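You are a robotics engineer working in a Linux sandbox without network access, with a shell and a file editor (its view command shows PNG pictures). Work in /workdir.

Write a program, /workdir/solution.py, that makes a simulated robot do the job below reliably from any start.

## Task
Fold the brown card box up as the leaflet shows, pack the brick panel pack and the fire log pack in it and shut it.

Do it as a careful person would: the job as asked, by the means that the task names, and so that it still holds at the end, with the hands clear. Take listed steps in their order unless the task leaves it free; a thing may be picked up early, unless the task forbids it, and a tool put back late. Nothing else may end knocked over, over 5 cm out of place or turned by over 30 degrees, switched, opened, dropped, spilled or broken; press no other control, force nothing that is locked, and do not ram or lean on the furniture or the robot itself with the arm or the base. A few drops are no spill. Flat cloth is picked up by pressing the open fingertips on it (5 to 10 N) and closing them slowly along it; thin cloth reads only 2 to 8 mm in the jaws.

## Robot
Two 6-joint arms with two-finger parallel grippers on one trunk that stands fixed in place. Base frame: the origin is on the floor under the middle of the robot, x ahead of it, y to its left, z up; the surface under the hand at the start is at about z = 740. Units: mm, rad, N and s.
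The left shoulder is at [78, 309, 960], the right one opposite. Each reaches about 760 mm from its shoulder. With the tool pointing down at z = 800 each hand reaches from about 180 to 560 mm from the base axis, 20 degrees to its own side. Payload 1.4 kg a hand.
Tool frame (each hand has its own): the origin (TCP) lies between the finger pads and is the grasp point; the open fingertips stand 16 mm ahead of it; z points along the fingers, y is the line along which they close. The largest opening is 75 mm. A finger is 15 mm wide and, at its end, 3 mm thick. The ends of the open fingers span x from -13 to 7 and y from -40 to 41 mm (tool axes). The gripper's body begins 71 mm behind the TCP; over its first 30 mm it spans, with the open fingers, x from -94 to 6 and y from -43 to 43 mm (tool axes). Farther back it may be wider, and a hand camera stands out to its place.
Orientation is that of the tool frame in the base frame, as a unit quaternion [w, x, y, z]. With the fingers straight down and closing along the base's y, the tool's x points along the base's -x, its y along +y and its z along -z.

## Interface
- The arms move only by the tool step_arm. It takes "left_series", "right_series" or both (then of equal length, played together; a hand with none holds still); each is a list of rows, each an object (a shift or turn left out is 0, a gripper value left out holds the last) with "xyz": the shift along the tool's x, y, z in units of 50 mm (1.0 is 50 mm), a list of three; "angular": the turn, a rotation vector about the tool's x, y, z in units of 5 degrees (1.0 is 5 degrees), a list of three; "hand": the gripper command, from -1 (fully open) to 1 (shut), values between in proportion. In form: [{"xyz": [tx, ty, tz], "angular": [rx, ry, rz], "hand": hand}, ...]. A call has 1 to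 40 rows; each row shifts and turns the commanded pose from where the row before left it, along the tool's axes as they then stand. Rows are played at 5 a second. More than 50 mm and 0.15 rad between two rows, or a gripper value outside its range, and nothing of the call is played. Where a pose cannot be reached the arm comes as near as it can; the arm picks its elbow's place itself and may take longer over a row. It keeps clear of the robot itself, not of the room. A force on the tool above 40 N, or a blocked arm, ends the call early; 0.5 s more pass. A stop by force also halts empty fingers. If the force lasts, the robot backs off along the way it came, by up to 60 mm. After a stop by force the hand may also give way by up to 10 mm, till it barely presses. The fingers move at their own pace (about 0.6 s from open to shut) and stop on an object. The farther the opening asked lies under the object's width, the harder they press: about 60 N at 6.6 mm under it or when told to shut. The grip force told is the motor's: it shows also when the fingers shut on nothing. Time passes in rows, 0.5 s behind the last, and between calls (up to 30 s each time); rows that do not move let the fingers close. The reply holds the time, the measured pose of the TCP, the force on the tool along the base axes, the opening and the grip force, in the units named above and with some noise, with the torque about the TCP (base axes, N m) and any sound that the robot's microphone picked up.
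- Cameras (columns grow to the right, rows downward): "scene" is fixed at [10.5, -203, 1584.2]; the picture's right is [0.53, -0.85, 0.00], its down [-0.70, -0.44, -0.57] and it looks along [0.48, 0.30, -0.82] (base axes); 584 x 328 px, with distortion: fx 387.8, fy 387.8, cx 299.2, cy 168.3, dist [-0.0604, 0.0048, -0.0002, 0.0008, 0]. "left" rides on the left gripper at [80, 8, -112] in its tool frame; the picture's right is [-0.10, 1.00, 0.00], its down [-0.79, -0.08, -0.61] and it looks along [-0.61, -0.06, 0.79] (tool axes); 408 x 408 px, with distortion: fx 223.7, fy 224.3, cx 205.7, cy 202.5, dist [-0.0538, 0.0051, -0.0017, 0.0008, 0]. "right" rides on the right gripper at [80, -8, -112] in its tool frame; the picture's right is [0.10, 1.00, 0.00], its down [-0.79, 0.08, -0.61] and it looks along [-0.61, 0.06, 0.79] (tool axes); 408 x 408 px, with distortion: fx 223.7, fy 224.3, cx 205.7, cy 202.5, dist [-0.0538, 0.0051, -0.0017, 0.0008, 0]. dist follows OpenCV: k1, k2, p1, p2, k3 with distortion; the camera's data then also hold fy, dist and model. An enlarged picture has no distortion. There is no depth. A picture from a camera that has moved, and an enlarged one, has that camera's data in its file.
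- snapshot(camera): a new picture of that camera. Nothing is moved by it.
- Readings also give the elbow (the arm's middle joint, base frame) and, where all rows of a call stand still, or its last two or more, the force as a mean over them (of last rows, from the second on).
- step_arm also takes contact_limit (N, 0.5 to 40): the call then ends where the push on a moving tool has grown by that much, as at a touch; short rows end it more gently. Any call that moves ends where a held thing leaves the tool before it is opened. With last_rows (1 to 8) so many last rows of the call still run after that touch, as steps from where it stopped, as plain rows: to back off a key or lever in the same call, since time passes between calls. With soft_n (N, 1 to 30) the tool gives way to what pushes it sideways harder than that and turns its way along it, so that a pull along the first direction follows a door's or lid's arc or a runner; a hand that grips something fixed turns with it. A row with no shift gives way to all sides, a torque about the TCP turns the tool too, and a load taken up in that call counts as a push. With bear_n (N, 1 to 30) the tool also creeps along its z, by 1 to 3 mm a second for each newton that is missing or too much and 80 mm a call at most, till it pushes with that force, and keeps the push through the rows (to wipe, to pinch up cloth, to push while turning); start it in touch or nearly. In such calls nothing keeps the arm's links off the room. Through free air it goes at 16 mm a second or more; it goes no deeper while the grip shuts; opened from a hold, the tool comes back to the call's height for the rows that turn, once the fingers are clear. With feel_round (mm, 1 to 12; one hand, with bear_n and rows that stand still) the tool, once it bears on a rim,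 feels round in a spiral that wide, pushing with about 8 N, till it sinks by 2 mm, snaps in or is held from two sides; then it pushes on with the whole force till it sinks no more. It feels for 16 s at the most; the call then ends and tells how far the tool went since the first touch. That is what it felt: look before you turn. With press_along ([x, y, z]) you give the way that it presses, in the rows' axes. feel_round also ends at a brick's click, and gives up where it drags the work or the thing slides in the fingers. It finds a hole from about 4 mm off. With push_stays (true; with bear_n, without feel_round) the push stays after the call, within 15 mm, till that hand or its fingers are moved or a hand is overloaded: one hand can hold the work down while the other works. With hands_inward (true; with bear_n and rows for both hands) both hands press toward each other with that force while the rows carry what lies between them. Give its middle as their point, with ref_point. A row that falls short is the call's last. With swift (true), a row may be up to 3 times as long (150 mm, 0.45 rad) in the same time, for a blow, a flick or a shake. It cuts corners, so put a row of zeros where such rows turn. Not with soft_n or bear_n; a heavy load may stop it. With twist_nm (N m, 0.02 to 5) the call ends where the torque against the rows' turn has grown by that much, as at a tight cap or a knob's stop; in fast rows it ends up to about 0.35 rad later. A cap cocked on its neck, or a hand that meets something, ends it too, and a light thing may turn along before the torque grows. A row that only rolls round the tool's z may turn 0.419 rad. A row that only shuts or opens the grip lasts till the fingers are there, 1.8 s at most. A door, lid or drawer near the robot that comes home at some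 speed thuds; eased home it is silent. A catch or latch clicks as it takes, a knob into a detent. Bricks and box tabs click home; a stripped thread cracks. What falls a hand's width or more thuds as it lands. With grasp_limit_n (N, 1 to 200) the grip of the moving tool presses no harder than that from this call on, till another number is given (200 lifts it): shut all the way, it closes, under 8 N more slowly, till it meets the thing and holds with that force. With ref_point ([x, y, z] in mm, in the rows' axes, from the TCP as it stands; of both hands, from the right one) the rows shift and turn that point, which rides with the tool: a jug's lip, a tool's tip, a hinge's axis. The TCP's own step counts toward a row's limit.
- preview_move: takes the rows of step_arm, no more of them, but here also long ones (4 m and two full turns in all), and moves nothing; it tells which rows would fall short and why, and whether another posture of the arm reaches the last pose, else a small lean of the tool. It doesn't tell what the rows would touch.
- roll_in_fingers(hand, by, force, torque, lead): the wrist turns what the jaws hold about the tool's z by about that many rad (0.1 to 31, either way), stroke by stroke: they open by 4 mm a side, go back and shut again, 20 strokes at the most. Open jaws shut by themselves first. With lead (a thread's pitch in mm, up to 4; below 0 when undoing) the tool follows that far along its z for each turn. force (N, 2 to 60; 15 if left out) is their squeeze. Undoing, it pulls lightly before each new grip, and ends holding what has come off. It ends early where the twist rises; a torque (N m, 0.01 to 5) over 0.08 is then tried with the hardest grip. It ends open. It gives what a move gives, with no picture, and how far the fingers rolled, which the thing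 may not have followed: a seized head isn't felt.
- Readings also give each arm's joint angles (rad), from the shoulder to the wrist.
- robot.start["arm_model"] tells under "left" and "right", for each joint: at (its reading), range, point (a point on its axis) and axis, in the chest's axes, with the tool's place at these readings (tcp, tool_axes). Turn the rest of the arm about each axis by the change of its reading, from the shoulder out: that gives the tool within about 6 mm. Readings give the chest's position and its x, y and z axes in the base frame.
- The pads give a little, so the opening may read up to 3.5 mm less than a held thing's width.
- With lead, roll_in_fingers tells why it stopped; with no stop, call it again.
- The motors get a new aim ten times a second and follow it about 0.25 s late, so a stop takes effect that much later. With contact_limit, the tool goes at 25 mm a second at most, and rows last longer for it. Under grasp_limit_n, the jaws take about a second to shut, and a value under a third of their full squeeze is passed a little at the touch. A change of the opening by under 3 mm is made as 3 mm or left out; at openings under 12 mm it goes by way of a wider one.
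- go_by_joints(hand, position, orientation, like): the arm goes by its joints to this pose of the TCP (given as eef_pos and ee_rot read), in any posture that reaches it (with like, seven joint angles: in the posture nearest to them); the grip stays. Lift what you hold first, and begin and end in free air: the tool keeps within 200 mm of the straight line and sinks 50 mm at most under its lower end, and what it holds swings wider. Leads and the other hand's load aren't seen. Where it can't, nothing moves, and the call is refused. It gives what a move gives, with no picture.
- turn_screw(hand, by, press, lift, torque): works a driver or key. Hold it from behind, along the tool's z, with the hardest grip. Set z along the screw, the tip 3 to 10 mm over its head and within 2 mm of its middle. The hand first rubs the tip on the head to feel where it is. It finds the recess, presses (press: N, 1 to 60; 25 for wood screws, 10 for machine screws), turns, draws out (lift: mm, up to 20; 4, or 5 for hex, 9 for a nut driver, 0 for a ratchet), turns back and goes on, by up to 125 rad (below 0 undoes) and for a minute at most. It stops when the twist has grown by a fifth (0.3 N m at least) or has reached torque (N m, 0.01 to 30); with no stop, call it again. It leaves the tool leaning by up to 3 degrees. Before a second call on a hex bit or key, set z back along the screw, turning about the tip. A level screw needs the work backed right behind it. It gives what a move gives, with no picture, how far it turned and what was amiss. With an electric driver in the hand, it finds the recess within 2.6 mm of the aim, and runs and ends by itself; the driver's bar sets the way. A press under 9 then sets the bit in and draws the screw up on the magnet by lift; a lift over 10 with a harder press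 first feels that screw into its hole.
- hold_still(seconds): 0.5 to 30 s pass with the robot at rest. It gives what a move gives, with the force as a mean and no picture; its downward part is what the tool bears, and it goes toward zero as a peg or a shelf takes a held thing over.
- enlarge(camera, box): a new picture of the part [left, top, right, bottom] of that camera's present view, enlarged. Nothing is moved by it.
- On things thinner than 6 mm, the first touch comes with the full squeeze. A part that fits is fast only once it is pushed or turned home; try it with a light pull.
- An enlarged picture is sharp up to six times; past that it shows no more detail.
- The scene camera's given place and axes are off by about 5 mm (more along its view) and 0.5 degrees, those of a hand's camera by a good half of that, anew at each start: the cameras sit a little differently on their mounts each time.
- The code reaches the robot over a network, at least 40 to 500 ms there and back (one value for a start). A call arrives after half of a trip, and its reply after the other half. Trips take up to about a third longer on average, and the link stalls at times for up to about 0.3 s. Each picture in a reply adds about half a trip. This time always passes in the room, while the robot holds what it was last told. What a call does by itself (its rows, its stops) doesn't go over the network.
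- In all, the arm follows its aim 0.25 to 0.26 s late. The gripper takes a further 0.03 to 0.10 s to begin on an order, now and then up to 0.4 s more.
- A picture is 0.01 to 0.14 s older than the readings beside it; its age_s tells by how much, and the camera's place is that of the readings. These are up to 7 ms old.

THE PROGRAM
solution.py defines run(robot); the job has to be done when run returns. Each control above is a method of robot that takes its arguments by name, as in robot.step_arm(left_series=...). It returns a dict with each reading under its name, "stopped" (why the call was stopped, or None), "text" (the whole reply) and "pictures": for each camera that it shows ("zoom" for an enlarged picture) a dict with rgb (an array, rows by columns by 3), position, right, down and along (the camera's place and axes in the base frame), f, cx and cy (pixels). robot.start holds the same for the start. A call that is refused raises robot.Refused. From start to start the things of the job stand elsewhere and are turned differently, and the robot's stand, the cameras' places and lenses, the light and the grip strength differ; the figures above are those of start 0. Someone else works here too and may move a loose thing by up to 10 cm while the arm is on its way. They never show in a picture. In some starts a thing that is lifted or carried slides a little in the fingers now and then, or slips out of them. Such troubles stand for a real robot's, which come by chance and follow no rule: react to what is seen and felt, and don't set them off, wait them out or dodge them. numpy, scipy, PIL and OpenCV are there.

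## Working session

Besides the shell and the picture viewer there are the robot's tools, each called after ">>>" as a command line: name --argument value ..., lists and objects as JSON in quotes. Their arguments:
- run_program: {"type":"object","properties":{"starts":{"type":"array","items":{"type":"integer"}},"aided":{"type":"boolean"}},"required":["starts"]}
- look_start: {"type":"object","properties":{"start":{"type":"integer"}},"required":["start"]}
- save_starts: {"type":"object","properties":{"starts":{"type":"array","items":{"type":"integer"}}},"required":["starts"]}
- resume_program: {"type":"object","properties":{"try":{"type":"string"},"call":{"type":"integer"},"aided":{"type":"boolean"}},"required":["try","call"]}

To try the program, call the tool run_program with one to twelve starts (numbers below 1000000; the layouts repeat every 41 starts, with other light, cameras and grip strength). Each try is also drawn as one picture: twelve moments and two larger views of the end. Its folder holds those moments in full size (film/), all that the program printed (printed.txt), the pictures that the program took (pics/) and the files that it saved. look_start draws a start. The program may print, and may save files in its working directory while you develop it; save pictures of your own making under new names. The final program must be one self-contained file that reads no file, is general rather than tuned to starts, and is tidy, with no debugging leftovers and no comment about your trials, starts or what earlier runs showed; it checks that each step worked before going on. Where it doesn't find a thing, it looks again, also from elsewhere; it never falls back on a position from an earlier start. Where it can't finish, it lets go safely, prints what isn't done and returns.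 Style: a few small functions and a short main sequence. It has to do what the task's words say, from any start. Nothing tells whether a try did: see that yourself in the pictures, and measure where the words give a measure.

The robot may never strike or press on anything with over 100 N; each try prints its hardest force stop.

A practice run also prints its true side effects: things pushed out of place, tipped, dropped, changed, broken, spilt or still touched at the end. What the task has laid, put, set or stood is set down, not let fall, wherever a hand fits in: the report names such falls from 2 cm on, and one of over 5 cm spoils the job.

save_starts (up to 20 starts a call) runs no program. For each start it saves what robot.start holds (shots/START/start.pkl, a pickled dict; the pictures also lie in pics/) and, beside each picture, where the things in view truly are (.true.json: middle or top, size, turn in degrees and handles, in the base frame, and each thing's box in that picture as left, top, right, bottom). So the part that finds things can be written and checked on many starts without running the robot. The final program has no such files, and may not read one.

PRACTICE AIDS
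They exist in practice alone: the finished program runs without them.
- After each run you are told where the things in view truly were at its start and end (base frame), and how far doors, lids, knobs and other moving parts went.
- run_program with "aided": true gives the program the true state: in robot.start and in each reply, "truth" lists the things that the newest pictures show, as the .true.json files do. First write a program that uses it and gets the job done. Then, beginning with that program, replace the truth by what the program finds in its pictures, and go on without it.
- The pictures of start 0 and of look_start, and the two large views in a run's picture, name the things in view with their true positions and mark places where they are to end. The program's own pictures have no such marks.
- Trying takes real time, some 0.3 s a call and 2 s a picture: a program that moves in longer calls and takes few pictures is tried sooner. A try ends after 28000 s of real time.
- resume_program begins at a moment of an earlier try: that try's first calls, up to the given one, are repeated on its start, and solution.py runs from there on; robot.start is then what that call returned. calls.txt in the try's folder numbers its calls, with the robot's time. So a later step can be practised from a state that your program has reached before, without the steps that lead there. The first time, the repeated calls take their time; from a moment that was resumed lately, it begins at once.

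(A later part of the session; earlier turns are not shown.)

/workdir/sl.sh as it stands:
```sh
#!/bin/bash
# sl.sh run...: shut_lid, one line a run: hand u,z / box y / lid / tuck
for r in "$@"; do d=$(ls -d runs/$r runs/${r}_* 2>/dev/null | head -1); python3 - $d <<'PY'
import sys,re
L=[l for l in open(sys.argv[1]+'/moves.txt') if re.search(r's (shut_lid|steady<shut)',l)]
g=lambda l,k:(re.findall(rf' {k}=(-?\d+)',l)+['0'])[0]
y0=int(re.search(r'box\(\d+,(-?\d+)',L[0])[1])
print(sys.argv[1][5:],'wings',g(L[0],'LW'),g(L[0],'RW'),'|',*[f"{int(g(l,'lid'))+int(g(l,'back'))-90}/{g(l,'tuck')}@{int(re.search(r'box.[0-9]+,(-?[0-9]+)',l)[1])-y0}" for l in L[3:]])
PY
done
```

```bash
cd /workdir; cat src/30_calib.py src/40_packs.py dev/harness.py; cat sm.sh; ./sl.sh 073_start17 073_start5 073_start7 073_start9 073_start10 074_start0 074_start8 074_start13 074_start4 079
```

```text
# ---------------------------------------------------------------- calibration on the flat blank

def flat_outline(step=4):
    """Points on the outline of the flat blank, their outward normals, and whether they face open table."""
    sheet = np.zeros((2400, 4000), np.uint8)
    outlines = [panel[3] for panel in PANELS.values()]
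    for outline, value in [(o, 1) for o in outlines] + [(o, 0) for o in SLOTS]:
        cv2.fillPoly(sheet, [np.round((np.array(outline) + [190, 150]) * 8).astype(np.int32)], value)

    def card(p):
        return sheet[int((p[1] + 150) * 8), int((p[0] + 190) * 8)]

    points, normals, clear = [], [], []
    for outline in outlines + SLOTS:
        for a, b in zip(np.array(outline, float), np.roll(outline, -1, 0)):
            count, normal = int(np.linalg.norm(b - a) / step), unit(vec(b[1] - a[1], a[0] - b[0]))
            for p in a + np.outer((np.arange(count) + 0.5) / max(count, 1), b - a):
                if card(p - normal) != card(p + normal):
                    out = normal if card(p - normal) else -normal
                    points.append([*p, THICK])
                    normals.append([*out, 0])
                    clear.append(not card(p + 6 * out))
    return np.array(points), np.array(normals), np.array(clear)


FLAT = flat_outline()


PLACE_SPREAD = (30, 30, 6)


def fit_flat(cell, view):
    """The camera's pose in the frame of the flat blank, from the blank's edges; None if too few of them are found."""
    (points, normals, clear), pic, hidden = FLAT, view.pic, view.hidden
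    rgb, pose = pic['rgb'].astype(np.float32), (cell.local(view.pose[0]), cell.turn.T @ view.pose[1])
    coarse = cv2.GaussianBlur((rgb[..., 0] - rgb[..., 2]) / (rgb.sum(-1) + 30), (0, 0), 0.7)
    fine = cv2.GaussianBlur(rgb[..., 0] - rgb[..., 2], (0, 0), 0.6) / 400

    def moved(x):
        return pose[0] + x[:3], rmat(x[3:]) @ pose[1]

    x = np.zeros(6)
    for radius in (30, 22, 14, 8, 5, 3, 2, 2):
        uv = project(pic, points, moved(x))
        along = project(pic, points + np.cross(normals, UP), moved(x)) - uv
        out = unit(np.c_[along[:, 1], -along[:, 0]])
        out *= np.sign(((project(pic, points + normals, moved(x)) - uv) * out).sum(1))[:, None]
        seen = (uv > 3).all(1) & (uv < np.array(fine.shape[::-1]) - 4).all(1) & (clear | (radius < 6))
        seen &= ((points - moved(x)[0]) @ moved(x)[1][:, 2] > 20) & (sample(hidden, uv[None], cv2.INTER_NEAREST)[0] == 0)
        steps = np.arange(-radius - 1, radius + 1.1, 0.25)
        grid = uv[:, None] + steps[None, :, None] * out[:, None]
        profile = sample(coarse if radius > 2 else fine, grid)
        drop = (profile[:, :-8] - profile[:, 8:]) * (sample(hidden, grid, cv2.INTER_NEAREST)[:, 4:-4] == 0)
        best = np.argmax(drop * (1 - 0.4 * np.abs(steps[4:-4]) / radius), 1)
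        use = seen & (drop[np.arange(len(best)), best] > 0.03)
        if use.sum() < 25:
            return None
        target = uv + steps[4:-4][best, None] * out

        def misfit(x):
            return np.r_[((project(pic, points[use], moved(x)) - target[use]) * out[use]).sum(1), x[:3] / 20, x[3:] / 0.08]

        result = least_squares(misfit, x, loss='cauchy', f_scale=max(0.4, radius / 5), x_scale=[1, 1, 1, .005, .005, .005])
        x = result.x
    return moved(x) if np.sum(np.abs(misfit(x)[:-6]) < 0.8) > max(60, 0.6 * seen.sum()) else None


def solve_calibration(cell, sessions):
    """Joint offsets, camera mounts and arm feet that best explain the sessions, each of them a place of the blank
    and the looks (view, camera in the box frame) taken of it. Tells the last session's misfit, in expected errors."""
    spread = np.r_[np.tile([.015, .02, .03, .035, .035, .03, 2, 2, 2, .005, .005, .005, 6, 6, 6, .01, .01], 2),
                   np.tile(PLACE_SPREAD, len(sessions))]

    def misfit(x):
        y, errors = x * spread, [x]
        for arm, z in zip(cell.arms, y[:34].reshape(2, -1)):
            arm.offset, arm.base = z[:6], (z[12:15], rmat([*z[15:], 0]))
            arm.mount = (arm.given_mount[0] + z[6:9], rmat(z[9:12]) @ arm.given_mount[1])
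        for (place, looks), change in zip(sessions, y[34:].reshape(-1, 3)):
            cell.place = place + change
            for view, (position, R) in looks:
                p, axes = view.arm.camera(view.joints)
                lever = -view.arm.mount[0] @ view.arm.mount[1]
                errors += [(p + axes @ lever - cell.at(*position + R @ lever)) / 0.6, rvec(axes @ (cell.turn @ R).T) / 0.004]
        return np.concatenate(errors)

    errors = misfit(least_squares(misfit, np.zeros(len(spread))).x)
    return np.sqrt(np.mean(errors[-6 * len(sessions[-1][1]):] ** 2))


def looks_at_blank(arm):
    """Pictures of the flat blank with the hand turned every way, and where each was truly taken from."""
    cell, looks = arm.cell, []
    heading = np.degrees(np.arctan2(*(cell.origin - arm.points[0])[1::-1]))
    for u, v, z, *attitude in [(0, 0, 130, -20, 0, 0), (60, 40, 70, -12, 33, 40), (-40, 60, 60, -10, -28, -40),
                               (60, -40, 60, -10, 0, -70), (-30, -40, 60, -45, 0, 0), (0, 40, 50, 0, 10, 70)]:
        R = rz(heading) @ tool(*attitude)
        for back in range(0, 150, 30):
            p = cell.at(u, v, z) - rz(heading)[:, 0] * back
            q, miss = arm.ik(p, R, arm.goal, margin=0.12)
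            if miss < 1:
                break
        if miss < 1 and room(arm, q, 0) > 8:
            arm.travel(p, R, grip=0)
            view = peer(arm)
            looks.append((view, fit_flat(cell, view)))
    away(arm)
    return [look for look in looks if look[1]]


def calibrate(cell):
    """Find the flat blank, and use it to learn where the hands and their cameras truly are."""
    for attempt in range(4):
        views = overview(cell, aside=(0, 90, -90, 0)[attempt])
        if locate_box(cell, views + [View(cell)], reach=300, turns=range(-180, 180, 5)) < 0.3:
            continue
        for arm in cell.arms:
            away(arm)
        left, right = looks_at_blank(cell.left), looks_at_blank(cell.right)
        sessions = cell.sessions + [(cell.place, left + right)]
        if min(len(left), len(right)) >= 3 and solve_calibration(cell, sessions) < 2.5:
            cell.sessions = sessions
            return
    raise Failed('the flat box was not found')


# ---------------------------------------------------------------- the packs

def survey(cell):
    """The right hand's views of the table beside the box."""
    arm, views = cell.right, []
    rise(arm, 150)
    for spot in ((330, -70, 10, 28), (330, -280, 0, 24), (310, -450, 25, 26), (300, -380, 0, 6, 220)):
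        post(arm, *spot)
        views.append(peer(arm))
    return views


def find_pack(cell, name, views=None):
    """Look for the pack all over the table, and if need be from other places."""
    for more in (lambda: views or survey(cell), lambda: overview(cell) + [View(cell)], lambda: survey(cell)):
        if locate_pack(cell, more(), name, vec(490, cell.middle - 190), 330):
            return
    raise Failed(f'the {name} is not to be seen')


def still_there(arm, name):
    """A look from where the hand is; tells whether the pack lies where it is believed to."""
    before = arm.cell.packs[name]
    return locate_pack(arm.cell, [peer(arm)], name, before, 24) and np.linalg.norm((arm.cell.packs[name] - before)[:2]) < 14


def leaning_over(arm, p, side, roll):
    """Joint readings and tool axes with the fingers' end on p, leaning toward the arm's foot as far as it takes."""
    out = unit((p - arm.points[0]) * [1, 1, 0])
    azimuth, q = np.degrees(np.arctan2(out[1], out[0])), arm.rest
    for lean in range(max(0, int(out @ (p - arm.points[0]) - 540) // 5), 66, 3):
        R = rz(azimuth) @ tool(-lean, side, roll)
        q, miss = arm.ik(p + 12 * out + 30 * UP, R, q, margin=0.16)
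        if miss < 0.5:
            return arm.ik(p, R, q)[0], R
    return None


def drag_route(arm, name, spot):
    """Poses for the fingertips that slide the pack to the spot, with the most room for the pack and for the arm."""
    cell = arm.cell
    start, top = cell.packs[name], TABLE + PACKS[name][2]
    outline = placed(pack_faces(name), (0, 0, start[2]))[0][:, :2]
    outline = np.linspace(outline, np.roll(outline, 1, 0), 5).reshape(-1, 2)
    others = [np.linspace(face, np.roll(face, 1, 0), 8).reshape(-1, 3)
              for other, at in cell.packs.items() if other != name for face in placed(pack_faces(other), at)[:1]]
    fixed = cKDTree(np.vstack([cell.obstacles[cell.obstacles[:, 2] < top]] + others)[:, :2])
    blank = cKDTree((FLAT[0] @ cell.turn.T + cell.origin)[:, :2])
    routes = []
    for via in [(start[:2] + spot) / 2] + list(block(range(260, 680, 30), range(-450, 120, 30), [0])[:, :2]):
        legs = [np.linspace(a, b, int(np.linalg.norm(b - a) / 20) + 2) for a, b in ((start[:2], via), (via, spot))]
        route = np.r_[legs[0], legs[1][1:]]
        gaps = [tree.query(route[2:, None] + outline)[0].min(1) for tree in (fixed, blank)]
        routes.append((-3 * np.sum(ramp(gaps[0], 22, 2) ** 3) * 5 - np.sum(ramp(gaps[1], 12, 2)) - 0.3 * len(route), route))
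    plans = []
    for rank, (merit, route) in enumerate(sorted(routes, key=lambda pair: -pair[0])[:120:3]):
        for side, roll in ((0, 0), (0, -45), (0, 45), (0, -90), (0, 90), (20, 0), (20, -45), (20, -90), (20, 90)):
            poses, least = [], 25
            for x, y in route:
                found = leaning_over(arm, vec(x, y, top), side, roll)
                least = min(least, room(arm, found[0], 0)) if found else 0
                if least < 4:
                    break
                poses.append((vec(x, y, top) - foremost(found[1], -UP), found[1]))
            else:
                plans.append((merit + least - side / 10 - abs(roll) / 90, least, poses))
                if least == 25:
                    break
        if plans and max(plan[1] for plan in plans) > 20 - 1.5 * max(0, rank - 6):
            break
    if not plans:
        raise Failed(f'there is no way to fetch the {name}')
    return max(plans, key=lambda plan: plan[0])[2]


def come_down(arm, p, R, grip):
    """From high above everything, straight down to p."""
    rise(arm, 200)
    back = unit((arm.points[0] - p) * [1, 1, 0])
    over = [vec(*p[:2], TABLE + 200) + back * b for b in range(0, 200, 20)]
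    arm.travel(next((point for point in over if arm.reaches([(point, R)])), p + 50 * UP), R, grip=grip, settle=False)
    arm.move((p + 25 * UP, R), (p, R), pace=25, settle=True)


def slide_pack(arm, name, spot, force=6):
    """Slide the pack to the spot with the shut fingertips pressed on its top."""
    cell, route = arm.cell, drag_route(arm, name, spot)
    away(arm.other)
    come_down(arm, route[0][0] + 22 * UP, route[0][1], 0)
    if not still_there(arm, name):
        return
    route = drag_route(arm, name, spot)
    p, R = route[0]
    if np.linalg.norm(rvec(R.T @ arm.meant()[1])) > 0.2:
        come_down(arm, p + 22 * UP, R, 0)
    arm.move((p + 7 * UP, R), settle=True)
    rows = [row for f in (1, force / 2, force, force) for row in arm.rows(arm.line([(p, R)], 4), -UP * f)]
    for p, R in route[1:]:
        rows += arm.rows(arm.line([(p, R)], 14), force * (0.2 * unit((p - arm.meant()[0]) * [1, 1, 0]) - UP))
    cell.play({arm: rows}, rest=2)
    arm.move(*[(arm.pose()[0] + UP * z, None) for z in (4, 12, 90)], pace=20)
    cell.packs[name] = np.r_[spot, cell.packs[name][2]]


def grasp_axes(arm, place):
    """The room for the open hand, and its axes, that suit best to take a pack at that place across its width."""
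    p, options = vec(*place[:2], TABLE + 3.5), []
    for roll in (place[2] + 90) % 180 - 90 + vec(0, 180, -180):
        R = tool(0, 0, roll)
        if abs(roll) < 135 and arm.reaches([(p, R), (p + 90 * UP, R)]):
            options.append((min(room(arm, arm.ik(p, R, arm.rest)[0], 75), 30) - abs(roll) / 30, R))
    return max(options, key=lambda option: option[0], default=(-99, None))


def park(cell, name, y):
    """Bring the pack to a place out of the box's way, from which it can be picked up."""
    stuck = False
    for _ in range(6):
        place = cell.packs[name]
        spots = [vec(x, y + dy) for x in np.maximum(range(325, 260, -10), cell.near + 42) for dy in (0, -20)]
        spot = max(spots, key=lambda spot: grasp_axes(cell.right, (*spot, place[2]))[0] + spot[0] / 10 + spot[1] / 10)
        if np.linalg.norm(place[:2] - spot) < 30 and grasp_axes(cell.right, place)[0] > 3:
            return
        arm = cell.right
        if stuck or not leaning_over(arm, vec(*place[:2], TABLE + 30), 0, -90):
            arm, spot = cell.left, place[:2] + 70 * unit(arm.points[0, :2] - place[:2])
        stuck = not attempt(cell, slide_pack, arm, name, spot) and not stuck
        if not locate_pack(cell, [peer(arm)], name, cell.packs[name], 50):
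            find_pack(cell, name)
    raise Failed(f'the {name} could not be brought near')


def in_box(cell, name):
    corners = cell.local(placed(pack_faces(name), cell.packs[name])[0])
    return corners[:, 0].min() > -49 and corners[:, 0].max() < 58 and np.abs(corners[:, 1]).max() < 66


def put_in(cell, name, v):
    """Take the pack across its width, carry it low to the box, lift it over the wall and set it down."""
    arm, width = cell.right, PACKS[name][1]
    R = grasp_axes(arm, cell.packs[name])[1]
    if R is None:
        raise Failed(f'the {name} lies out of reach')
    come_down(arm, vec(*cell.packs[name][:2], TABLE + 62), R, 75)
    if not still_there(arm, name):
        return
    p, R = vec(*cell.packs[name][:2], TABLE + 3.5), grasp_axes(arm, cell.packs[name])[1]
    if np.abs(cell.local(p)[:2]).max() < 64:
        p[2] += THICK
    arm.move((p + 24 * UP, R), settle=True)
    arm.move((p, R), pace=8, settle=True)
    if abs(arm.clasp(12) - width) > 5:
        raise Failed(f'the {name} was not gripped')
    halfway = R if R[0, 0] < 0 < -R[1, 0] else DOWN
    R, low, high = tool(), 3.5 + 10, 3.5 + 66
    if cell.local(p)[0] < -140:
        arm.move((p + UP * (24 if cell.local(p)[0] < -350 else 10), None), pace=10)
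        arm.follow([(vec(-200, 60, cell.local(arm.meant()[0])[2]), cell.turn.T @ halfway, 0 * UP),
                    (vec(-125, 35, low), R, 0 * UP)], pace=20)
    arm.follow([(vec(*cell.local(arm.meant()[0])[:2], high), None, 0 * UP), (vec(3, v, high), R, 0 * UP),
                (vec(3, v, 20), R, 0 * UP)], pace=20)
    arm.settle()
    held = abs(cell.last['right_gripper_width'] - width) < 5
    if held:
        arm.follow([(vec(3, v, THICK + 3.5), R, -UP * f) for f in (0, 1.5)], pace=5, rest=2)
        cell.packs[name] = np.r_[cell.at(3, v, 0)[:2], cell.heading]
        arm.run([arm.goal], grip=width + 8, rest=3)
    rise(arm, 90)


def look_in(cell):
    """The right hand's view from straight above the box."""
    arm = cell.right
    go(arm, vec(40, 0, 130), within_reach(arm, tool(), vec(40, 0, 130)), 130, grip=75)
    return peer(arm)


def pack(cell, name, v):
    for _ in range(5):
        bring(cell, cell.places['lid'])
        away(cell.left)
        attempt(cell, put_in, cell, name, v)
        look(cell)
        away(cell.left)
        if not locate_pack(cell, [look_in(cell)], name, cell.origin, 55):
            find_pack(cell, name)
        elif in_box(cell, name):
            return
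    raise Failed(f'the {name} is not in the box')


import pickle, os, sys, time, copy
np.set_printoptions(suppress=True, precision=1, linewidth=220)
LOG=open('log.txt','w') if '/runs/' in os.getcwd() else sys.stdout
def log(*a): print(*a,file=LOG,flush=True)
_print=print
def print(*a,**k):
    if 'file' in k: return _print(*a,**k)
    log('!!',*a)
    if LOG is not sys.stdout: _print(*[str(x)[:150] for x in a])
LONG={'front wall':'front','wall top':'top','inner wall':'inner','back wall':'back','lid flap':'tuck','left lid wing':'left wing','right lid wing':'right wing'}
def short(n): return ''.join(w[0] for w in n.split()).upper() if ' ' in n else n
def true_state(T):
    b=T.get('brown card box'); ang={LONG.get(n[15:],n[15:]):t['now'] for n,t in T.items() if n.startswith('brown card box ') and 'now' in t}
    return b and vec(*b['centre'][:2],(b['yaw']+90+180)%360-180),ang,{n:vec(*T[n]['centre'][:2],T[n]['yaw']) for n in PACKS if n in T}
def tru(T):
    p,ang,_=true_state(T)
    if p is None: return ''
    t=T['brown card box']['tilt']
    return f"box({p[0]:.0f},{p[1]:.0f};{p[2]:.0f}{' tilt%s'%t if t else ''}) "+' '.join(f'{short(n)}={a:.0f}' for n,a in sorted(ang.items()) if abs(a)>0.6)
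class Spy:
    def __init__(s,robot): s._r=robot; s.start=robot.start; s.Refused=robot.Refused; s.n=0; s.cell=None; s.T={}; s.take(robot.start); s.calls=open('moves.txt','w') if LOG is not sys.stdout else None
    def take(s,r): s.T.update({t['name']:t for t in r.get('truth') or []})
    def __getattr__(s,name):
        def f(**kw):
            r=getattr(s._r,name)(**kw); s.n+=1; c=s.cell; s.take(r)
            ex=' | '.join(l for l in r['text'].split('\n') if not l.startswith(('left_','right_','chest','time','left joints','right joints','taken')))
            if name not in('snapshot','enlarge') and c is not None and s.calls:
                c.last=r; fr=sys._getframe(1); names=[]
                while fr: names.append(fr.f_code.co_name); fr=fr.f_back
                names=[n for n in names[:-4] if n not in('experiment','play','run','g','follow','move','fold','fold_up')]
                o=f"#{s.n} {r['time']:.0f}s {'<'.join(names[:3])}"
                for a in c.arms:
                    if a.side+'_series' in kw:
                        p,R=a.pose(); o+=f" {a.side[0].upper()}{c.local(p)} e{(p-a.meant()[0])@c.turn} w{r[a.side+'_gripper_width']}"
                o=re.sub(r' +',' ',o).replace('[ ','[').replace(' ]',']')
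                _print(o,tru(s.T),*[f"{n[0]}{s.T[n]['centre']}{s.T[n]['yaw']:.0f}/{s.T[n]['tilt']}" for n in PACKS if n in s.T and set(names)&{'park','pack'}],ex,file=s.calls,flush=True)
                if (ex or r['stopped']) and 'left the tool' not in ex: log(' ',o,ex[:200])
            return r
        return f
def freeze(c):
    d={k:v for k,v in c.__dict__.items() if k not in('robot','left','right','arms','last','sessions')}
    return d,[{k:v for k,v in a.__dict__.items() if k!='cell'} for a in c.arms]
def checkpoint(c,name):
    if FAKE(c): return
    pickle.dump((c.robot.n,freeze(c),{k:v for k,v in c.last.items() if k!='pictures'},c.robot.T),open(f'ck_{name}.pkl','wb')); log(f'== checkpoint {name} call {c.robot.n}',f"{c.last['time']:.0f}s")
def melt(state):
    d,arms=state; c=Cell.__new__(Cell); c.__dict__.update(copy.deepcopy(d)); c.sessions=[]; c.arms=[]
    for a in arms: A=Arm.__new__(Arm); A.__dict__.update(a); A.cell=c; c.arms.append(A)
    c.left,c.right=c.arms=tuple(c.arms); c.__dict__.setdefault('near',200)
    if 'lengthwise' in d and 'places' not in d: choose_places(c)
    return c
def thaw(robot,path):
    n,state,last,T=pickle.load(open(path,'rb')); c=melt(state); c.robot=robot; c.last=last
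    if robot is not None: robot.n=n; robot.T={**T,**robot.T}
    return c
FAKE=lambda c:'Fake' in type(c.robot._r).__name__
def note(c,s): log(' >',s,f"#{c.robot.n}",tru(c.robot.T))
def run(robot):
    spy=Spy(robot); c=thaw(spy,CK) if CK else Cell(spy); spy.cell=c
    try: experiment(c)
    except Exception:
        import traceback; log(traceback.format_exc()[-(120 if 'Failed: ' in traceback.format_exc()[-120:] else 700):])
        if not FAKE(c): note(c,'end'); let_go(c)
# ---- vision records
NREC=[0]
def record(c,func,views,args):
    NREC[0]+=1; vs=[dict(side=v.arm and v.arm.side,joints=v.joints,pose=v.pose,hidden=np.packbits(v.hidden),pic=v.pic) for v in views]
    pickle.dump((func,vs,args,freeze(c),c.robot.T),open(f'v{NREC[0]:03d}_{func}.pkl','wb')); return f'v{NREC[0]}'
def load(path):
    func,vs,args,state,T=pickle.load(open(path,'rb')); c=melt(state); views=[]
    for d in vs:
        v=View.__new__(View); v.pic,v.pose,v.joints=d['pic'],d['pose'],d['joints']; v.arm=d['side'] and getattr(c,d['side'])
        h,w=v.pic['rgb'].shape[:2]; v.hidden=np.unpackbits(d['hidden'])[:h*w].reshape(h,w); v.measure(c.white,d['side'] or 'scene'); views.append(v)
    return c,views,args,T
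REAL={n:globals()[n] for n in('locate_box','locate_pack','table_end','map_obstacles','solve_calibration','fit_flat')}
def box_error(c,T,names):
    p,ang,_=true_state(T)
    if p is None: return f'{c.place} '+' '.join(f'{short(n)}={c.angles[n]:.0f}' for n in names)
    return f"d{np.r_[-c.local(vec(*p[:2],TABLE))[:2],c.heading-p[2]]} "+' '.join(f'{short(n)}={c.angles[n]:.0f}/{ang.get(n,-99):.0f}' for n in names)
def rod(c): return vec(*c.robot.T['brass tie rod']['centre'][:2])
def locate_box(c,views,names=(),**kw):
    if FAKE(c):
        if not getattr(c,'found',0): c.place=true_state(c.robot.T)[0]; c.found=1
        return 1
    tag=record(c,'box',views,(list(names),kw)); r=REAL['locate_box'](c,views,names,**kw); log('   box',tag,f'{r:.2f}',box_error(c,c.robot.T,names))
    if 'box' in AID: c.place,ang,_=true_state(c.robot.T); c.angles.update(ang); return 1
    return r
def locate_pack(c,views,name,centre,reach):
    t=true_state(c.robot.T)[2].get(name)
    if FAKE(c): c.packs.setdefault(name,t); return True
    tag=record(c,'pack',views,(name,centre,reach)); r=REAL['locate_pack'](c,views,name,centre,reach); p=c.packs.get(name)
    log('   pack',tag,name[:4],r,f'{c.seen:.2f}',p if t is None or not r else f'{t} d{np.r_[p[:2]-t[:2],(p[2]-t[2]+90)%180-90]}')
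    if 'pack' in AID and t is not None: c.packs[name]=t; return np.abs(t[:2]-centre[:2]).max()<=reach
    return r
def table_end(view,P):
    c=view.arm.cell
    if FAKE(c): return vec(max(190,rod(c)[0]-330),rod(c)[1]+531)
    tag=record(c,'edge',[view],()); r=REAL['table_end'](view,P); log('   edge',tag,r); return r
def fake_obstacles(r):
    P=[block(np.arange(-25,26,5),np.arange(-25,26,5),range(5,45,10)),block((-8,0,8),(-8,0,8),range(5,190,10))]
    for x,y in ((-23,-111),(41,-109),(105,-112),(98,2),(70,-271),(-22,-433)): P.append(block(np.arange(-16,17,8)+x,np.arange(-36,37,8)+y,range(5,70,10)))
    P.append(block(np.arange(-35,130,10),np.arange(-370,-170,10),(5,15)))
    return np.vstack(P)+vec(*r,TABLE)
def map_obstacles(c,views):
    if FAKE(c): return fake_obstacles(rod(c))
    tag=record(c,'map',views,()); r=REAL['map_obstacles'](c,views); log('   map',tag,len(r),'brass tie rod' in c.robot.T and rod(c))
    if 'map' in AID: c.edge=rod(c)[1]+531; c.middle=float(np.clip(c.edge-260,0,75)); return fake_obstacles(rod(c))
    return r
def fit_flat(c,view): return 1 if FAKE(c) else REAL['fit_flat'](c,view)
def solve_calibration(c,sessions):
    if FAKE(c): return 0
    global PLACE_SPREAD
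    if 'box' in AID: PLACE_SPREAD=(0.3,0.3,0.3)
    tag=record(c,'calib',[v for v,_ in sessions[-1][1]],[(p,[(v.arm.side,v.joints,f) for v,f in l]) for p,l in sessions])
    r=REAL['solve_calibration'](c,sessions); log('   calib',tag,len(sessions[-1][1]),f'{r:.2f}',box_error(c,c.robot.T,())); return r
COUNT=[0]
def staged(f):
    def g(c,*a):
        COUNT[0]+=1
        if COUNT[0]<=getattr(c,'done',0): return
        if COUNT[0]>STOP: raise SystemError('stop')
        f(c,*a); c.done=COUNT[0]; checkpoint(c,COUNT[0])
    return g
def noted(f):
    def g(c,*a,**k):
        try: return f(c,*a,**k)
        finally: note(getattr(c,'cell',c),f.__name__+' '+' '.join(getattr(x,'side',x) for x in a if isinstance(x,(str,Arm))))
    return g
for n in('set_out','fold','pack'): globals()[n]=staged(globals()[n])
for n in('lift','fold_side','fold_wing','fold_tuck','fold_ear','lift_front','roll_front','lock_front','level_front','press_ear','raise_lid','shut_lid','drag','shift','slide_pack','put_in','calibrate','survey'): globals()[n]=noted(globals()[n])
TRIES=[0]
_look=look
def look(c,names=()):
    _look(c,names)
    if isinstance(names,dict) and not all(c.angles[n]>=a for n,a in names.items()):
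        TRIES[0]+=1
        if TRIES[0]>int(os.environ.get('RETRY',RETRY)): raise SystemError('retry')
def experiment(c):
    try:
        set_out(c); fold_up(c); fill(c); shut(c); note(c,'DONE')
    except SystemError: log('stopped')
#!/bin/bash
# sm.sh run-number: what went wrong, per start
for d in /workdir/runs/$1_start*; do r=$(basename $d); python3 - $d <<'PY'
import sys,re,collections
L=open(sys.argv[1]+'/log.txt').read().split('\n'); n=collections.Counter(); bad=[]
for l in L:
    m=re.match(r' > (.*?) #(\d+)',l)
    if m: n[m.group(1).strip()]+=1; at=m.group(2)
    if l.startswith('!!') or 'Failed:' in l or 'Error' in l: bad.append(f'#{at} '+l[:110])
    if ' False ' in l: bad.append(f'#{at} '+' '.join(l.split()[:5]))
    if re.match(r'  #\d+',l) and 'click' not in l: bad.append(re.sub(r' \w+=-?\d+','',l)[:230])
rep={k:v for k,v in n.items() if v>{'calibrate':2,'shift':3}.get(k,1)}
end=[l for l in L if l.startswith((' > DONE',' > end'))]
print(sys.argv[1][14:],re.sub(r' (LFE|RFE|LS|RS|LBE|RBE|front|inner)=(8[5-9]|9[0-5])','',end[0]) if end else 'NO END','\n   repeats',rep,*['\n   '+b for b in bad[:8]])
PY
done
073_start17 wings 97 90 | 12/58@0 32/58@-1 45/58@-1 56/58@-1 55/58@-5 60/58@-10 60/59@-10 64/69@-6 67/74@-2 68/88@-2 67/105@-2 73/106@-1 75/102@0 78/94@0 92/85@0 93/84@0 93/84@0
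073_start5 wings 90 90 | 12/53@0 30/53@0 44/53@0 53/53@0 52/53@-2 59/53@-4 59/60@-4 63/69@-3 65/82@-2 65/94@-2 63/109@-2 68/115@-2 71/114@-2 74/94@-2 90/87@-2 93/84@-1 93/84@-1
073_start7 wings 92 90 | 13/53@1 33/53@1 46/53@1 56/53@1 56/53@-1 62/53@-4 62/54@-4 63/65@-5 66/73@-3 66/87@-3 65/101@-3 71/102@-3 75/98@-1 77/94@0 92/86@0 93/84@0 93/84@0
073_start9 wings 91 90 | 12/54@0 33/54@0 47/54@0 57/54@0 57/54@-2 63/54@-6 64/54@-6 66/64@-6 69/65@-1 68/80@-1 69/94@-1 74/96@1 78/93@2 81/93@3 93/86@3 93/86@2 94/84@2
073_start10 wings 94 91 | 11/58@0 30/58@0 44/58@0 53/58@0 52/58@-3 60/58@-5 60/58@-5 62/75@-4 64/80@-3 64/92@-2 65/108@-2 69/110@-2 72/108@-2 75/94@0 90/88@0 92/86@0 92/86@0
074_start0 wings 90 88 | 11/58@0 30/58@0 43/58@0 55/58@0 54/58@-4 60/58@-6 60/59@-6 63/73@-4 64/76@0 65/91@0 65/105@0 71/106@0 77/94@4 78/94@4 91/86@4 93/85@4 93/85@4
074_start8 wings 93 89 | 12/59@0 33/59@0 47/59@0 59/59@0 58/59@-2 62/59@-7 62/59@-7 64/72@-7 66/80@-6 68/88@-4 67/105@-3 73/105@-3 74/102@-2 78/94@-1 91/86@-1 93/84@-1 93/84@-1
074_start13 wings 85 89 | 10/55@0 31/55@0 44/55@0 53/55@0 54/55@-1 60/55@-4 60/60@-4 62/74@-4 64/79@-1 65/89@-1 65/104@-1 70/107@-1 73/104@1 75/94@2 90/87@2 92/86@2 92/86@2
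074_start4 wings 94 90 | 8/55@-1 27/55@-1 41/55@-1 52/55@-1 47/55@-10 55/55@-10 55/64@-10 50/95@-11 50/106@-12 50/121@-14 51/134@-16 55/137@-19 57/138@-19 65/73@-19 82/59@-19 83/53@-19 9/64@-21
079_start4 wings 94 90 | 11/55@0 30/55@0 43/55@0 54/55@0 54/55@-2 60/55@-7 61/55@-7 65/61@-7 67/61@-6 70/61@0 72/68@1 72/77@5 72/77@6 72/77@6 80/56@7 85/39@7 86/32@7 19/44@6 13/45@6 13/45@6 13/45@6 30/45@6 34/45@6 50/45@5 59/45@5 59/45@5 67/45@5 67/45@5 67/46@5 67/48@5 68/62@6 67/77@6 68/93@6 73/94@7 78/93@9 80/93@9 93/84@9 93/84@9 93/84@9
```

```bash
cd /workdir; cat mv.sh; grep -E 'shut_lid|steady<shut' runs/074_start4/moves.txt | head -24 | sed -E 's/ (LBE|LFE|RBE|RFE|LS|RS|front|inner|top)=[-0-9]+//g' | cut -c1-220; echo;  grep -E 'shut_lid|steady<shut' runs/079*/moves.txt | sed -E 's/ (LBE|LFE|RBE|RFE|LS|RS|front|inner|top)=[-0-9]+//g' | cut -c1-220
```

```text
#!/bin/bash
# mv.sh run pattern [keep-regex]: calls, with only the angles that match
d=$(ls -d /workdir/runs/$1 /workdir/runs/$1_* 2>/dev/null | head -1)
grep -E "$2" $d/moves.txt | python3 -c "
import sys,re
keep=sys.argv[1]
for l in sys.stdin:
    l=re.sub(r' (\w+)=-?\d+',lambda m:m.group(0) if re.fullmatch(keep,m.group(1)) else '',l.rstrip()); l=re.sub(r' \d+s ([a-z_]+)\S*',r' \1',l,count=1); print(l[:200])" "${3:-.*}"
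#840 1665s go<steady<shut_lid R[-58.8 1.5 64.4] e[0.1 1.5 1.3] w0.0 box(369,-25;91) back=23 LW=94 RW=90 tuck=55 
#845 1672s steady<shut_lid<attempt R[-61.8 1.9 53.2] e[-2.9 1.9 -3.9] w0.0 box(368,-27;91) back=23 LW=94 RW=90 tuck=55 
#846 1676s travel<go<shut_lid L[290.3 -4. 137.] e[0.3 -4. 2.] w68.9 box(368,-27;91) back=23 LW=94 RW=90 tuck=55 
#847 1678s go<shut_lid<attempt L[291.3 -2.5 35.1] e[1.3 -2.5 3.1] w68.9 box(368,-27;91) back=23 LW=94 RW=90 tuck=55 
#848 1679s settle<go<shut_lid L[289.5 -1.6 33.] e[-0.5 -1.6 1.] w68.9 box(368,-27;91) back=23 LW=94 RW=90 tuck=55 
#849 1680s settle<go<shut_lid L[289. 2.6 32.] e[-1. 2.6 0.] w68.9 box(368,-27;91) back=23 LW=94 RW=90 tuck=55 
#850 1682s settle<go<shut_lid L[289.4 0.3 30.5] e[-0.6 0.3 -1.5] w68.9 box(368,-27;91) back=23 LW=94 RW=90 tuck=55 
#851 1683s settle<go<shut_lid L[289.6 1.5 30.6] e[-0.4 1.5 -1.4] w68.9 box(368,-27;91) back=23 LW=94 RW=90 tuck=55 
#852 1686s shut_lid<attempt<shut L[226.9 -2. 57.2] e[1.3 -2. 0.2] w68.9 box(368,-27;91) back=23 LW=94 lid=2 RW=90 tuck=55 
#853 1690s shut_lid<attempt<shut L[151.5 -3.7 102.6] e[-3. -3.7 9.6] w68.9 box(369,-28;91) back=57 LW=94 lid=11 RW=90 tuck=55 
#854 1693s shut_lid<attempt<shut L[82.3 2.1 92.9] e[-3. 2.1 1.5] w68.9 box(369,-28;91) back=90 LW=94 lid=8 RW=90 tuck=55 
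#855 1695s shut_lid<attempt<shut L[66.7 3.7 81.] e[3.7 3.7 -2.6] w68.9 box(369,-28;91) back=91 LW=94 lid=26 RW=90 tuck=55 
#856 1696s shut_lid<attempt<shut L[55.7 3.9 73.5] e[2.9 3.9 -1.4] w68.9 box(369,-28;91) back=91 LW=94 lid=40 RW=90 tuck=55 
#857 1698s shut_lid<attempt<shut L[49.1 3.6 66.3] e[3. 3.6 -0.7] w68.9 box(369,-28;91) back=91 LW=94 lid=51 RW=90 tuck=55 
#858 1700s shut_lid<attempt<shut R[-101.4 -0.2 105.8] e[-1.4 -0.2 0.8] w0.0 box(371,-37;90) back=91 LW=94 lid=46 RW=90 tuck=55 
#859 1702s shut_lid<attempt<shut L[41.5 0.7 62.6] e[2.3 0.7 1.2] w68.9 box(371,-37;90) back=91 LW=94 lid=54 RW=90 tuck=55 
#860 1703s shut_lid<attempt<shut R[-81.8 3.4 95.1] e[-10.8 3.4 -7.4] w0.0 box(371,-37;90) back=91 LW=94 lid=54 RW=90 tuck=64 
#861 1705s settle<shut_lid<attempt R[-79. 1.5 97.4] e[-8. 1.5 -5.1] w0.0 box(372,-38;90) back=91 LW=94 lid=51 RW=90 tuck=69 
#862 1706s settle<shut_lid<attempt R[-77. 1.9 98.4] e[-6. 1.9 -4.1] w0.0 box(372,-38;90) back=91 LW=94 lid=50 RW=90 tuck=72 
#863 1707s settle<shut_lid<attempt R[-75.6 1.3 98.6] e[-4.6 1.3 -3.9] w0.0 box(372,-38;90) back=91 LW=94 lid=50 RW=90 tuck=74 
#864 1709s settle<shut_lid<attempt R[-75. 1.7 98.6] e[-4. 1.7 -3.9] w0.0 box(372,-38;90) back=91 LW=94 lid=50 RW=90 tuck=74 
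#865 1711s shut_lid<attempt<shut L[41.6 -0.3 65.1] e[2.4 -0.3 3.7] w68.9 R[-65.2 2.1 86.5] e[-1.5 2. -4.] w0.0 box(372,-38;90) back=91 LW=94 lid=49 RW=90 tuck=95 
#866 1712s shut_lid<attempt<shut L[41.4 -0.1 65.3] e[2.2 -0.1 3.9] w68.9 R[-58. 2. 82.2] e[1.4 1.9 -2.6] w0.0 box(372,-39;90) back=91 LW=94 lid=49 RW=90 tuck=106 
#867 1714s shut_lid<attempt<shut L[37.6 0.1 65.6] e[-1.6 0.1 4.2] w68.9 R[-50.5 3.1 78.5] e[4.1 3.1 -2.3] w0.0 box(371,-41;90) back=91 LW=94 lid=49 RW=90 tuck=121 

#840 1665s go<steady<shut_lid R[-58.2 0.2 64.8] e[0.7 0.2 1.7] w0.0 box(369,-25;91) back=23 LW=94 RW=90 tuck=55 
#842 1668s steady<shut_lid<attempt R[-61.8 2. 54.1] e[-2.9 2. -2.9] w0.0 box(369,-25;91) back=23 LW=94 RW=90 tuck=55 
#843 1671s travel<go<shut_lid L[291.5 -4.2 137.1] e[1.5 -4.2 2.1] w68.9 box(369,-25;91) back=23 LW=94 RW=90 tuck=55 
#844 1674s go<shut_lid<attempt L[291.4 -4.3 34.6] e[1.4 -4.3 2.6] w68.9 box(369,-25;91) back=23 LW=94 RW=90 tuck=55 
#845 1675s settle<go<shut_lid L[290.3 -2.5 32.8] e[0.3 -2.5 0.8] w68.9 box(369,-25;91) back=23 LW=94 RW=90 tuck=55 
#846 1676s settle<go<shut_lid L[289.3 0.2 31.7] e[-0.7 0.2 -0.3] w68.9 box(369,-25;91) back=23 LW=94 RW=90 tuck=55 
#847 1680s shut_lid<attempt<shut L[226.1 1. 58.] e[0.5 1. 1.] w68.9 box(369,-25;91) back=23 LW=94 lid=2 RW=90 tuck=55 
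#848 1683s shut_lid<attempt<shut L[152.3 -4. 99.5] e[-2.2 -4. 6.6] w68.9 box(369,-25;90) back=58 LW=94 lid=10 RW=90 tuck=55 
#849 1686s shut_lid<attempt<shut L[81.9 1.2 94.8] e[-3.4 1.2 3.3] w68.9 box(369,-25;90) back=91 LW=94 lid=10 RW=90 tuck=55 
#850 1688s shut_lid<attempt<shut L[64.4 2.9 82.4] e[1.4 2.9 -1.1] w68.9 box(369,-25;90) back=91 LW=94 lid=29 RW=90 tuck=55 
#851 1689s shut_lid<attempt<shut L[54. 3.1 75.2] e[1.2 3.1 0.2] w68.9 box(369,-25;90) back=91 LW=94 lid=42 RW=90 tuck=55 
#852 1691s shut_lid<attempt<shut L[46.9 3.4 67.2] e[0.8 3.4 0.2] w68.9 box(369,-25;90) back=91 LW=94 lid=53 RW=90 tuck=55 
#853 1694s shut_lid<attempt<shut R[-107.8 -2.9 142.5] e[0.2 -2.9 4.5] w0.0 box(370,-27;90) back=91 LW=94 lid=53 RW=90 tuck=55 
#854 1696s shut_lid<attempt<shut L[37.7 1.6 61.6] e[-1. 1.6 1.1] w68.9 box(370,-32;90) back=91 LW=94 lid=59 RW=90 tuck=55 
#855 1697s shut_lid<attempt<shut R[-76.8 0.4 133.4] e[-0.9 0.4 -1.4] w0.0 box(370,-32;90) back=91 LW=94 lid=60 RW=90 tuck=55 
#856 1699s settle<shut_lid<attempt R[-77. -1.8 138.] e[-1.2 -1.8 3.2] w0.0 box(370,-32;90) back=91 LW=94 lid=60 RW=90 tuck=55 
#857 1700s settle<shut_lid<attempt R[-77.3 -0.6 133.1] e[-1.4 -0.6 -1.8] w0.0 box(370,-32;90) back=91 LW=94 lid=60 RW=90 tuck=55 
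#858 1701s settle<shut_lid<attempt R[-76.3 -0.3 134.5] e[-0.4 -0.3 -0.3] w0.0 box(370,-32;90) back=91 LW=94 lid=60 RW=90 tuck=55 
#859 1704s shut_lid<attempt<shut R[-58.8 1.3 99.3] e[-1.8 1.3 2.2] w0.0 box(371,-32;90) back=86 LW=94 lid=69 RW=90 tuck=61 
#860 1706s shut_lid<attempt<shut L[39.7 0.1 59.5] e[0.5 0.1 -2.] w68.9 R[-61.7 -0. 93.6] e[1.9 -0. 3.2] w0.0 box(371,-31;90) back=87 LW=94 lid=70 RW=90 tuck=61 
#861 1707s shut_lid<attempt<shut L[38.2 -2.4 60.] e[-1. -2.4 -1.5] w68.9 R[-56.2 1.1 88.5] e[3.2 1. 3.8] w0.0 box(371,-25;90) back=86 LW=94 lid=74 RW=90 tuck=61 
#862 1709s shut_lid<attempt<shut L[36.2 -2.6 61.7] e[-3. -2.6 0.2] w69.3 R[-55.7 1.1 82.6] e[-1.1 1. 1.8] w0.0 box(371,-24;90) back=86 LW=94 lid=76 RW=90 tuck=68 
#863 1710s shut_lid<attempt<shut L[39.5 -0.6 58.7] e[0.6 -0.6 -2.2] w69.3 R[-49. 1.2 81.7] e[0.8 1.2 5.6] w0.0 box(371,-20;90) back=86 LW=94 lid=76 RW=90 tuck=77 
#864 1712s shut_lid<attempt<shut L[40.4 -0.3 59.3] e[2.5 -0.3 1.7] w68.9 R[-46.5 1.2 80.4] e[5.6 1.2 16.3] w0.0 box(372,-19;91) back=86 LW=94 lid=76 RW=90 tuck=77 
#865 1714s shut_lid<attempt<shut L[42.5 -0.4 60.7] e[5.3 -0.4 6.7] w68.9 box(372,-19;91) back=86 LW=94 lid=76 RW=90 tuck=77 
#866 1717s shut_lid<attempt<shut R[-99.7 -0.7 71.3] e[0.3 -0.7 1.3] w0.0 box(371,-18;91) back=90 LW=94 lid=80 RW=90 tuck=56 
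#869 1724s shut_lid<attempt<shut L[38.7 3. 50.1] e[3.8 3. 5.1] w68.9 box(371,-18;91) back=90 LW=94 lid=85 RW=90 tuck=39 
#870 1730s shut_lid<attempt<shut L[38.9 3.8 48.8] e[4.1 3.8 3.8] w68.9 box(371,-18;91) back=90 LW=94 lid=86 RW=90 tuck=32 
#871 1736s shut_lid<attempt<shut L[82.6 2.4 156.5] e[2.6 2.4 -3.5] w68.9 box(371,-19;91) back=55 LW=94 lid=54 RW=90 tuck=44 
#878 1749s go<steady<shut_lid R[-57.4 1.9 64.8] e[1.5 1.9 1.7] w8.0 box(371,-19;91) back=54 LW=94 lid=51 RW=90 tuck=45 
#882 1754s steady<shut_lid<attempt R[-60.3 1. 55.2] e[-1.4 1. -1.9] w0.0 box(371,-19;91) back=52 LW=94 lid=51 RW=90 tuck=45 
#883 1758s travel<go<shut_lid L[291.1 1.5 134.4] e[1.1 1.5 -0.6] w68.9 box(371,-19;91) back=52 LW=94 lid=51 RW=90 tuck=45 
#884 1760s go<shut_lid<attempt L[291.2 2.8 33.1] e[1.2 2.8 1.1] w68.9 box(371,-19;91) back=52 LW=94 lid=51 RW=90 tuck=45 
#885 1762s settle<go<shut_lid L[291.7 -3. 32.8] e[1.7 -3. 0.9] w68.9 box(371,-19;91) back=52 LW=94 lid=51 RW=90 tuck=45 
#886 1763s settle<go<shut_lid L[287.8 6.1 31.3] e[-2.2 6.1 -0.7] w68.9 box(371,-19;91) back=52 LW=94 lid=51 RW=90 tuck=45 
#887 1764s settle<go<shut_lid L[289.4 -0.2 30.8] e[-0.6 -0.2 -1.2] w68.9 box(371,-19;91) back=52 LW=94 lid=51 RW=90 tuck=45 
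#888 1766s settle<go<shut_lid L[289.6 0.3 32.6] e[-0.4 0.3 0.6] w68.9 box(371,-19;91) back=52 LW=94 lid=51 RW=90 tuck=45 
#889 1769s shut_lid<attempt<shut L[224.6 -1.4 59.5] e[-1. -1.4 2.5] w68.9 box(371,-19;91) back=52 LW=94 lid=51 RW=90 tuck=45 
#890 1772s shut_lid<attempt<shut L[152.9 1. 94.9] e[-1.7 1. 1.9] w68.9 box(371,-19;91) back=52 LW=94 lid=51 RW=90 tuck=45 
#891 1775s shut_lid<attempt<shut L[81.8 2.4 93.7] e[-3.6 2.4 2.3] w68.9 box(371,-19;91) back=65 LW=94 lid=55 RW=90 tuck=45 
#892 1777s shut_lid<attempt<shut L[72.3 2.6 91.5] e[9.3 2.6 7.9] w68.6 box(371,-19;91 tilt1) back=66 LW=94 lid=58 RW=89 tuck=45 
#893 1779s shut_lid<attempt<shut L[49.2 1.5 77.9] e[-3.6 1.5 3.] w68.9 box(371,-20;90) back=82 LW=93 lid=58 RW=88 tuck=45 
#894 1780s shut_lid<attempt<shut L[44.6 0.9 68.1] e[-1.5 0.9 1.1] w68.9 box(371,-20;90) back=84 LW=93 lid=65 RW=88 tuck=45 
#895 1784s shut_lid<attempt<shut R[-108.7 0.2 138.4] e[-0.7 0.2 0.4] w0.0 box(371,-20;90) back=84 LW=93 lid=65 RW=88 tuck=45 
#896 1785s shut_lid<attempt<shut L[39.8 0.3 60.4] e[1.1 0.3 -0.1] w68.9 box(371,-20;90) back=85 LW=93 lid=72 RW=88 tuck=45 
#897 1787s shut_lid<attempt<shut R[-75.5 0.7 134.7] e[0.4 0.7 -0.1] w0.0 box(371,-20;90) back=85 LW=93 lid=72 RW=88 tuck=45 
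#898 1790s shut_lid<attempt<shut R[-57.4 -0.9 96.1] e[-0.4 -0.9 -1.] w0.0 box(371,-20;90) back=85 LW=93 lid=72 RW=88 tuck=46 
#899 1792s shut_lid<attempt<shut L[41.3 1.3 60.1] e[2.1 1.3 -1.4] w68.9 R[-63.5 -1.3 91.6] e[0.1 -1.3 1.2] w0.0 box(371,-20;90) back=85 LW=93 lid=72 RW=88 tuck=48 
#900 1793s shut_lid<attempt<shut L[40.8 0.9 60.4] e[1.6 0.9 -1.1] w68.9 R[-58.7 -0.6 84.7] e[0.7 -0.7 -0.1] w0.0 box(371,-19;90) back=85 LW=93 lid=73 RW=88 tuck=62 
#901 1795s shut_lid<attempt<shut L[39.8 1.7 60.5] e[0.6 1.7 -1.] w69.3 R[-53.9 -0.2 81.1] e[0.7 -0.2 0.3] w0.0 box(371,-19;90) back=85 LW=93 lid=72 RW=88 tuck=77 
#902 1796s shut_lid<attempt<shut L[39.6 1.9 59.5] e[0.6 1.9 -1.4] w68.9 R[-48.8 0.9 77.1] e[0.9 0.9 0.9] w0.0 box(371,-19;90) back=85 LW=93 lid=73 RW=88 tuck=93 
#903 1798s shut_lid<attempt<shut L[38.6 1.4 57.4] e[0.7 1.4 -0.2] w68.9 R[-49.1 0.2 66.5] e[3. 0.1 2.4] w0.0 box(372,-18;90) back=86 LW=93 lid=77 RW=88 tuck=94 
#904 1800s shut_lid<attempt<shut L[39.8 1.3 53.1] e[2.6 1.3 -0.8] w68.9 box(372,-16;90) back=86 LW=93 lid=82 RW=88 tuck=93 
#905 1802s shut_lid<attempt<shut R[-99.6 -2.2 69.9] e[0.4 -2.2 -0.1] w0.0 box(372,-16;90) back=87 LW=93 lid=83 RW=88 tuck=93 
#908 1809s shut_lid<attempt<shut L[39.2 1.5 42.2] e[4.3 1.5 -2.8] w68.9 box(372,-16;90) back=88 LW=93 lid=95 RW=88 tuck=84 
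#909 1815s shut_lid<attempt<shut L[39.9 2.2 41.5] e[5.1 2.2 -3.5] w68.9 box(372,-16;90) back=88 LW=93 lid=95 RW=88 tuck=84 
#910 1822s shut_lid<attempt<shut L[82.4 2.5 158.9] e[2.4 2.5 -1.2] w68.9 box(372,-16;90) back=88 LW=93 lid=95 RW=88 tuck=84 
```

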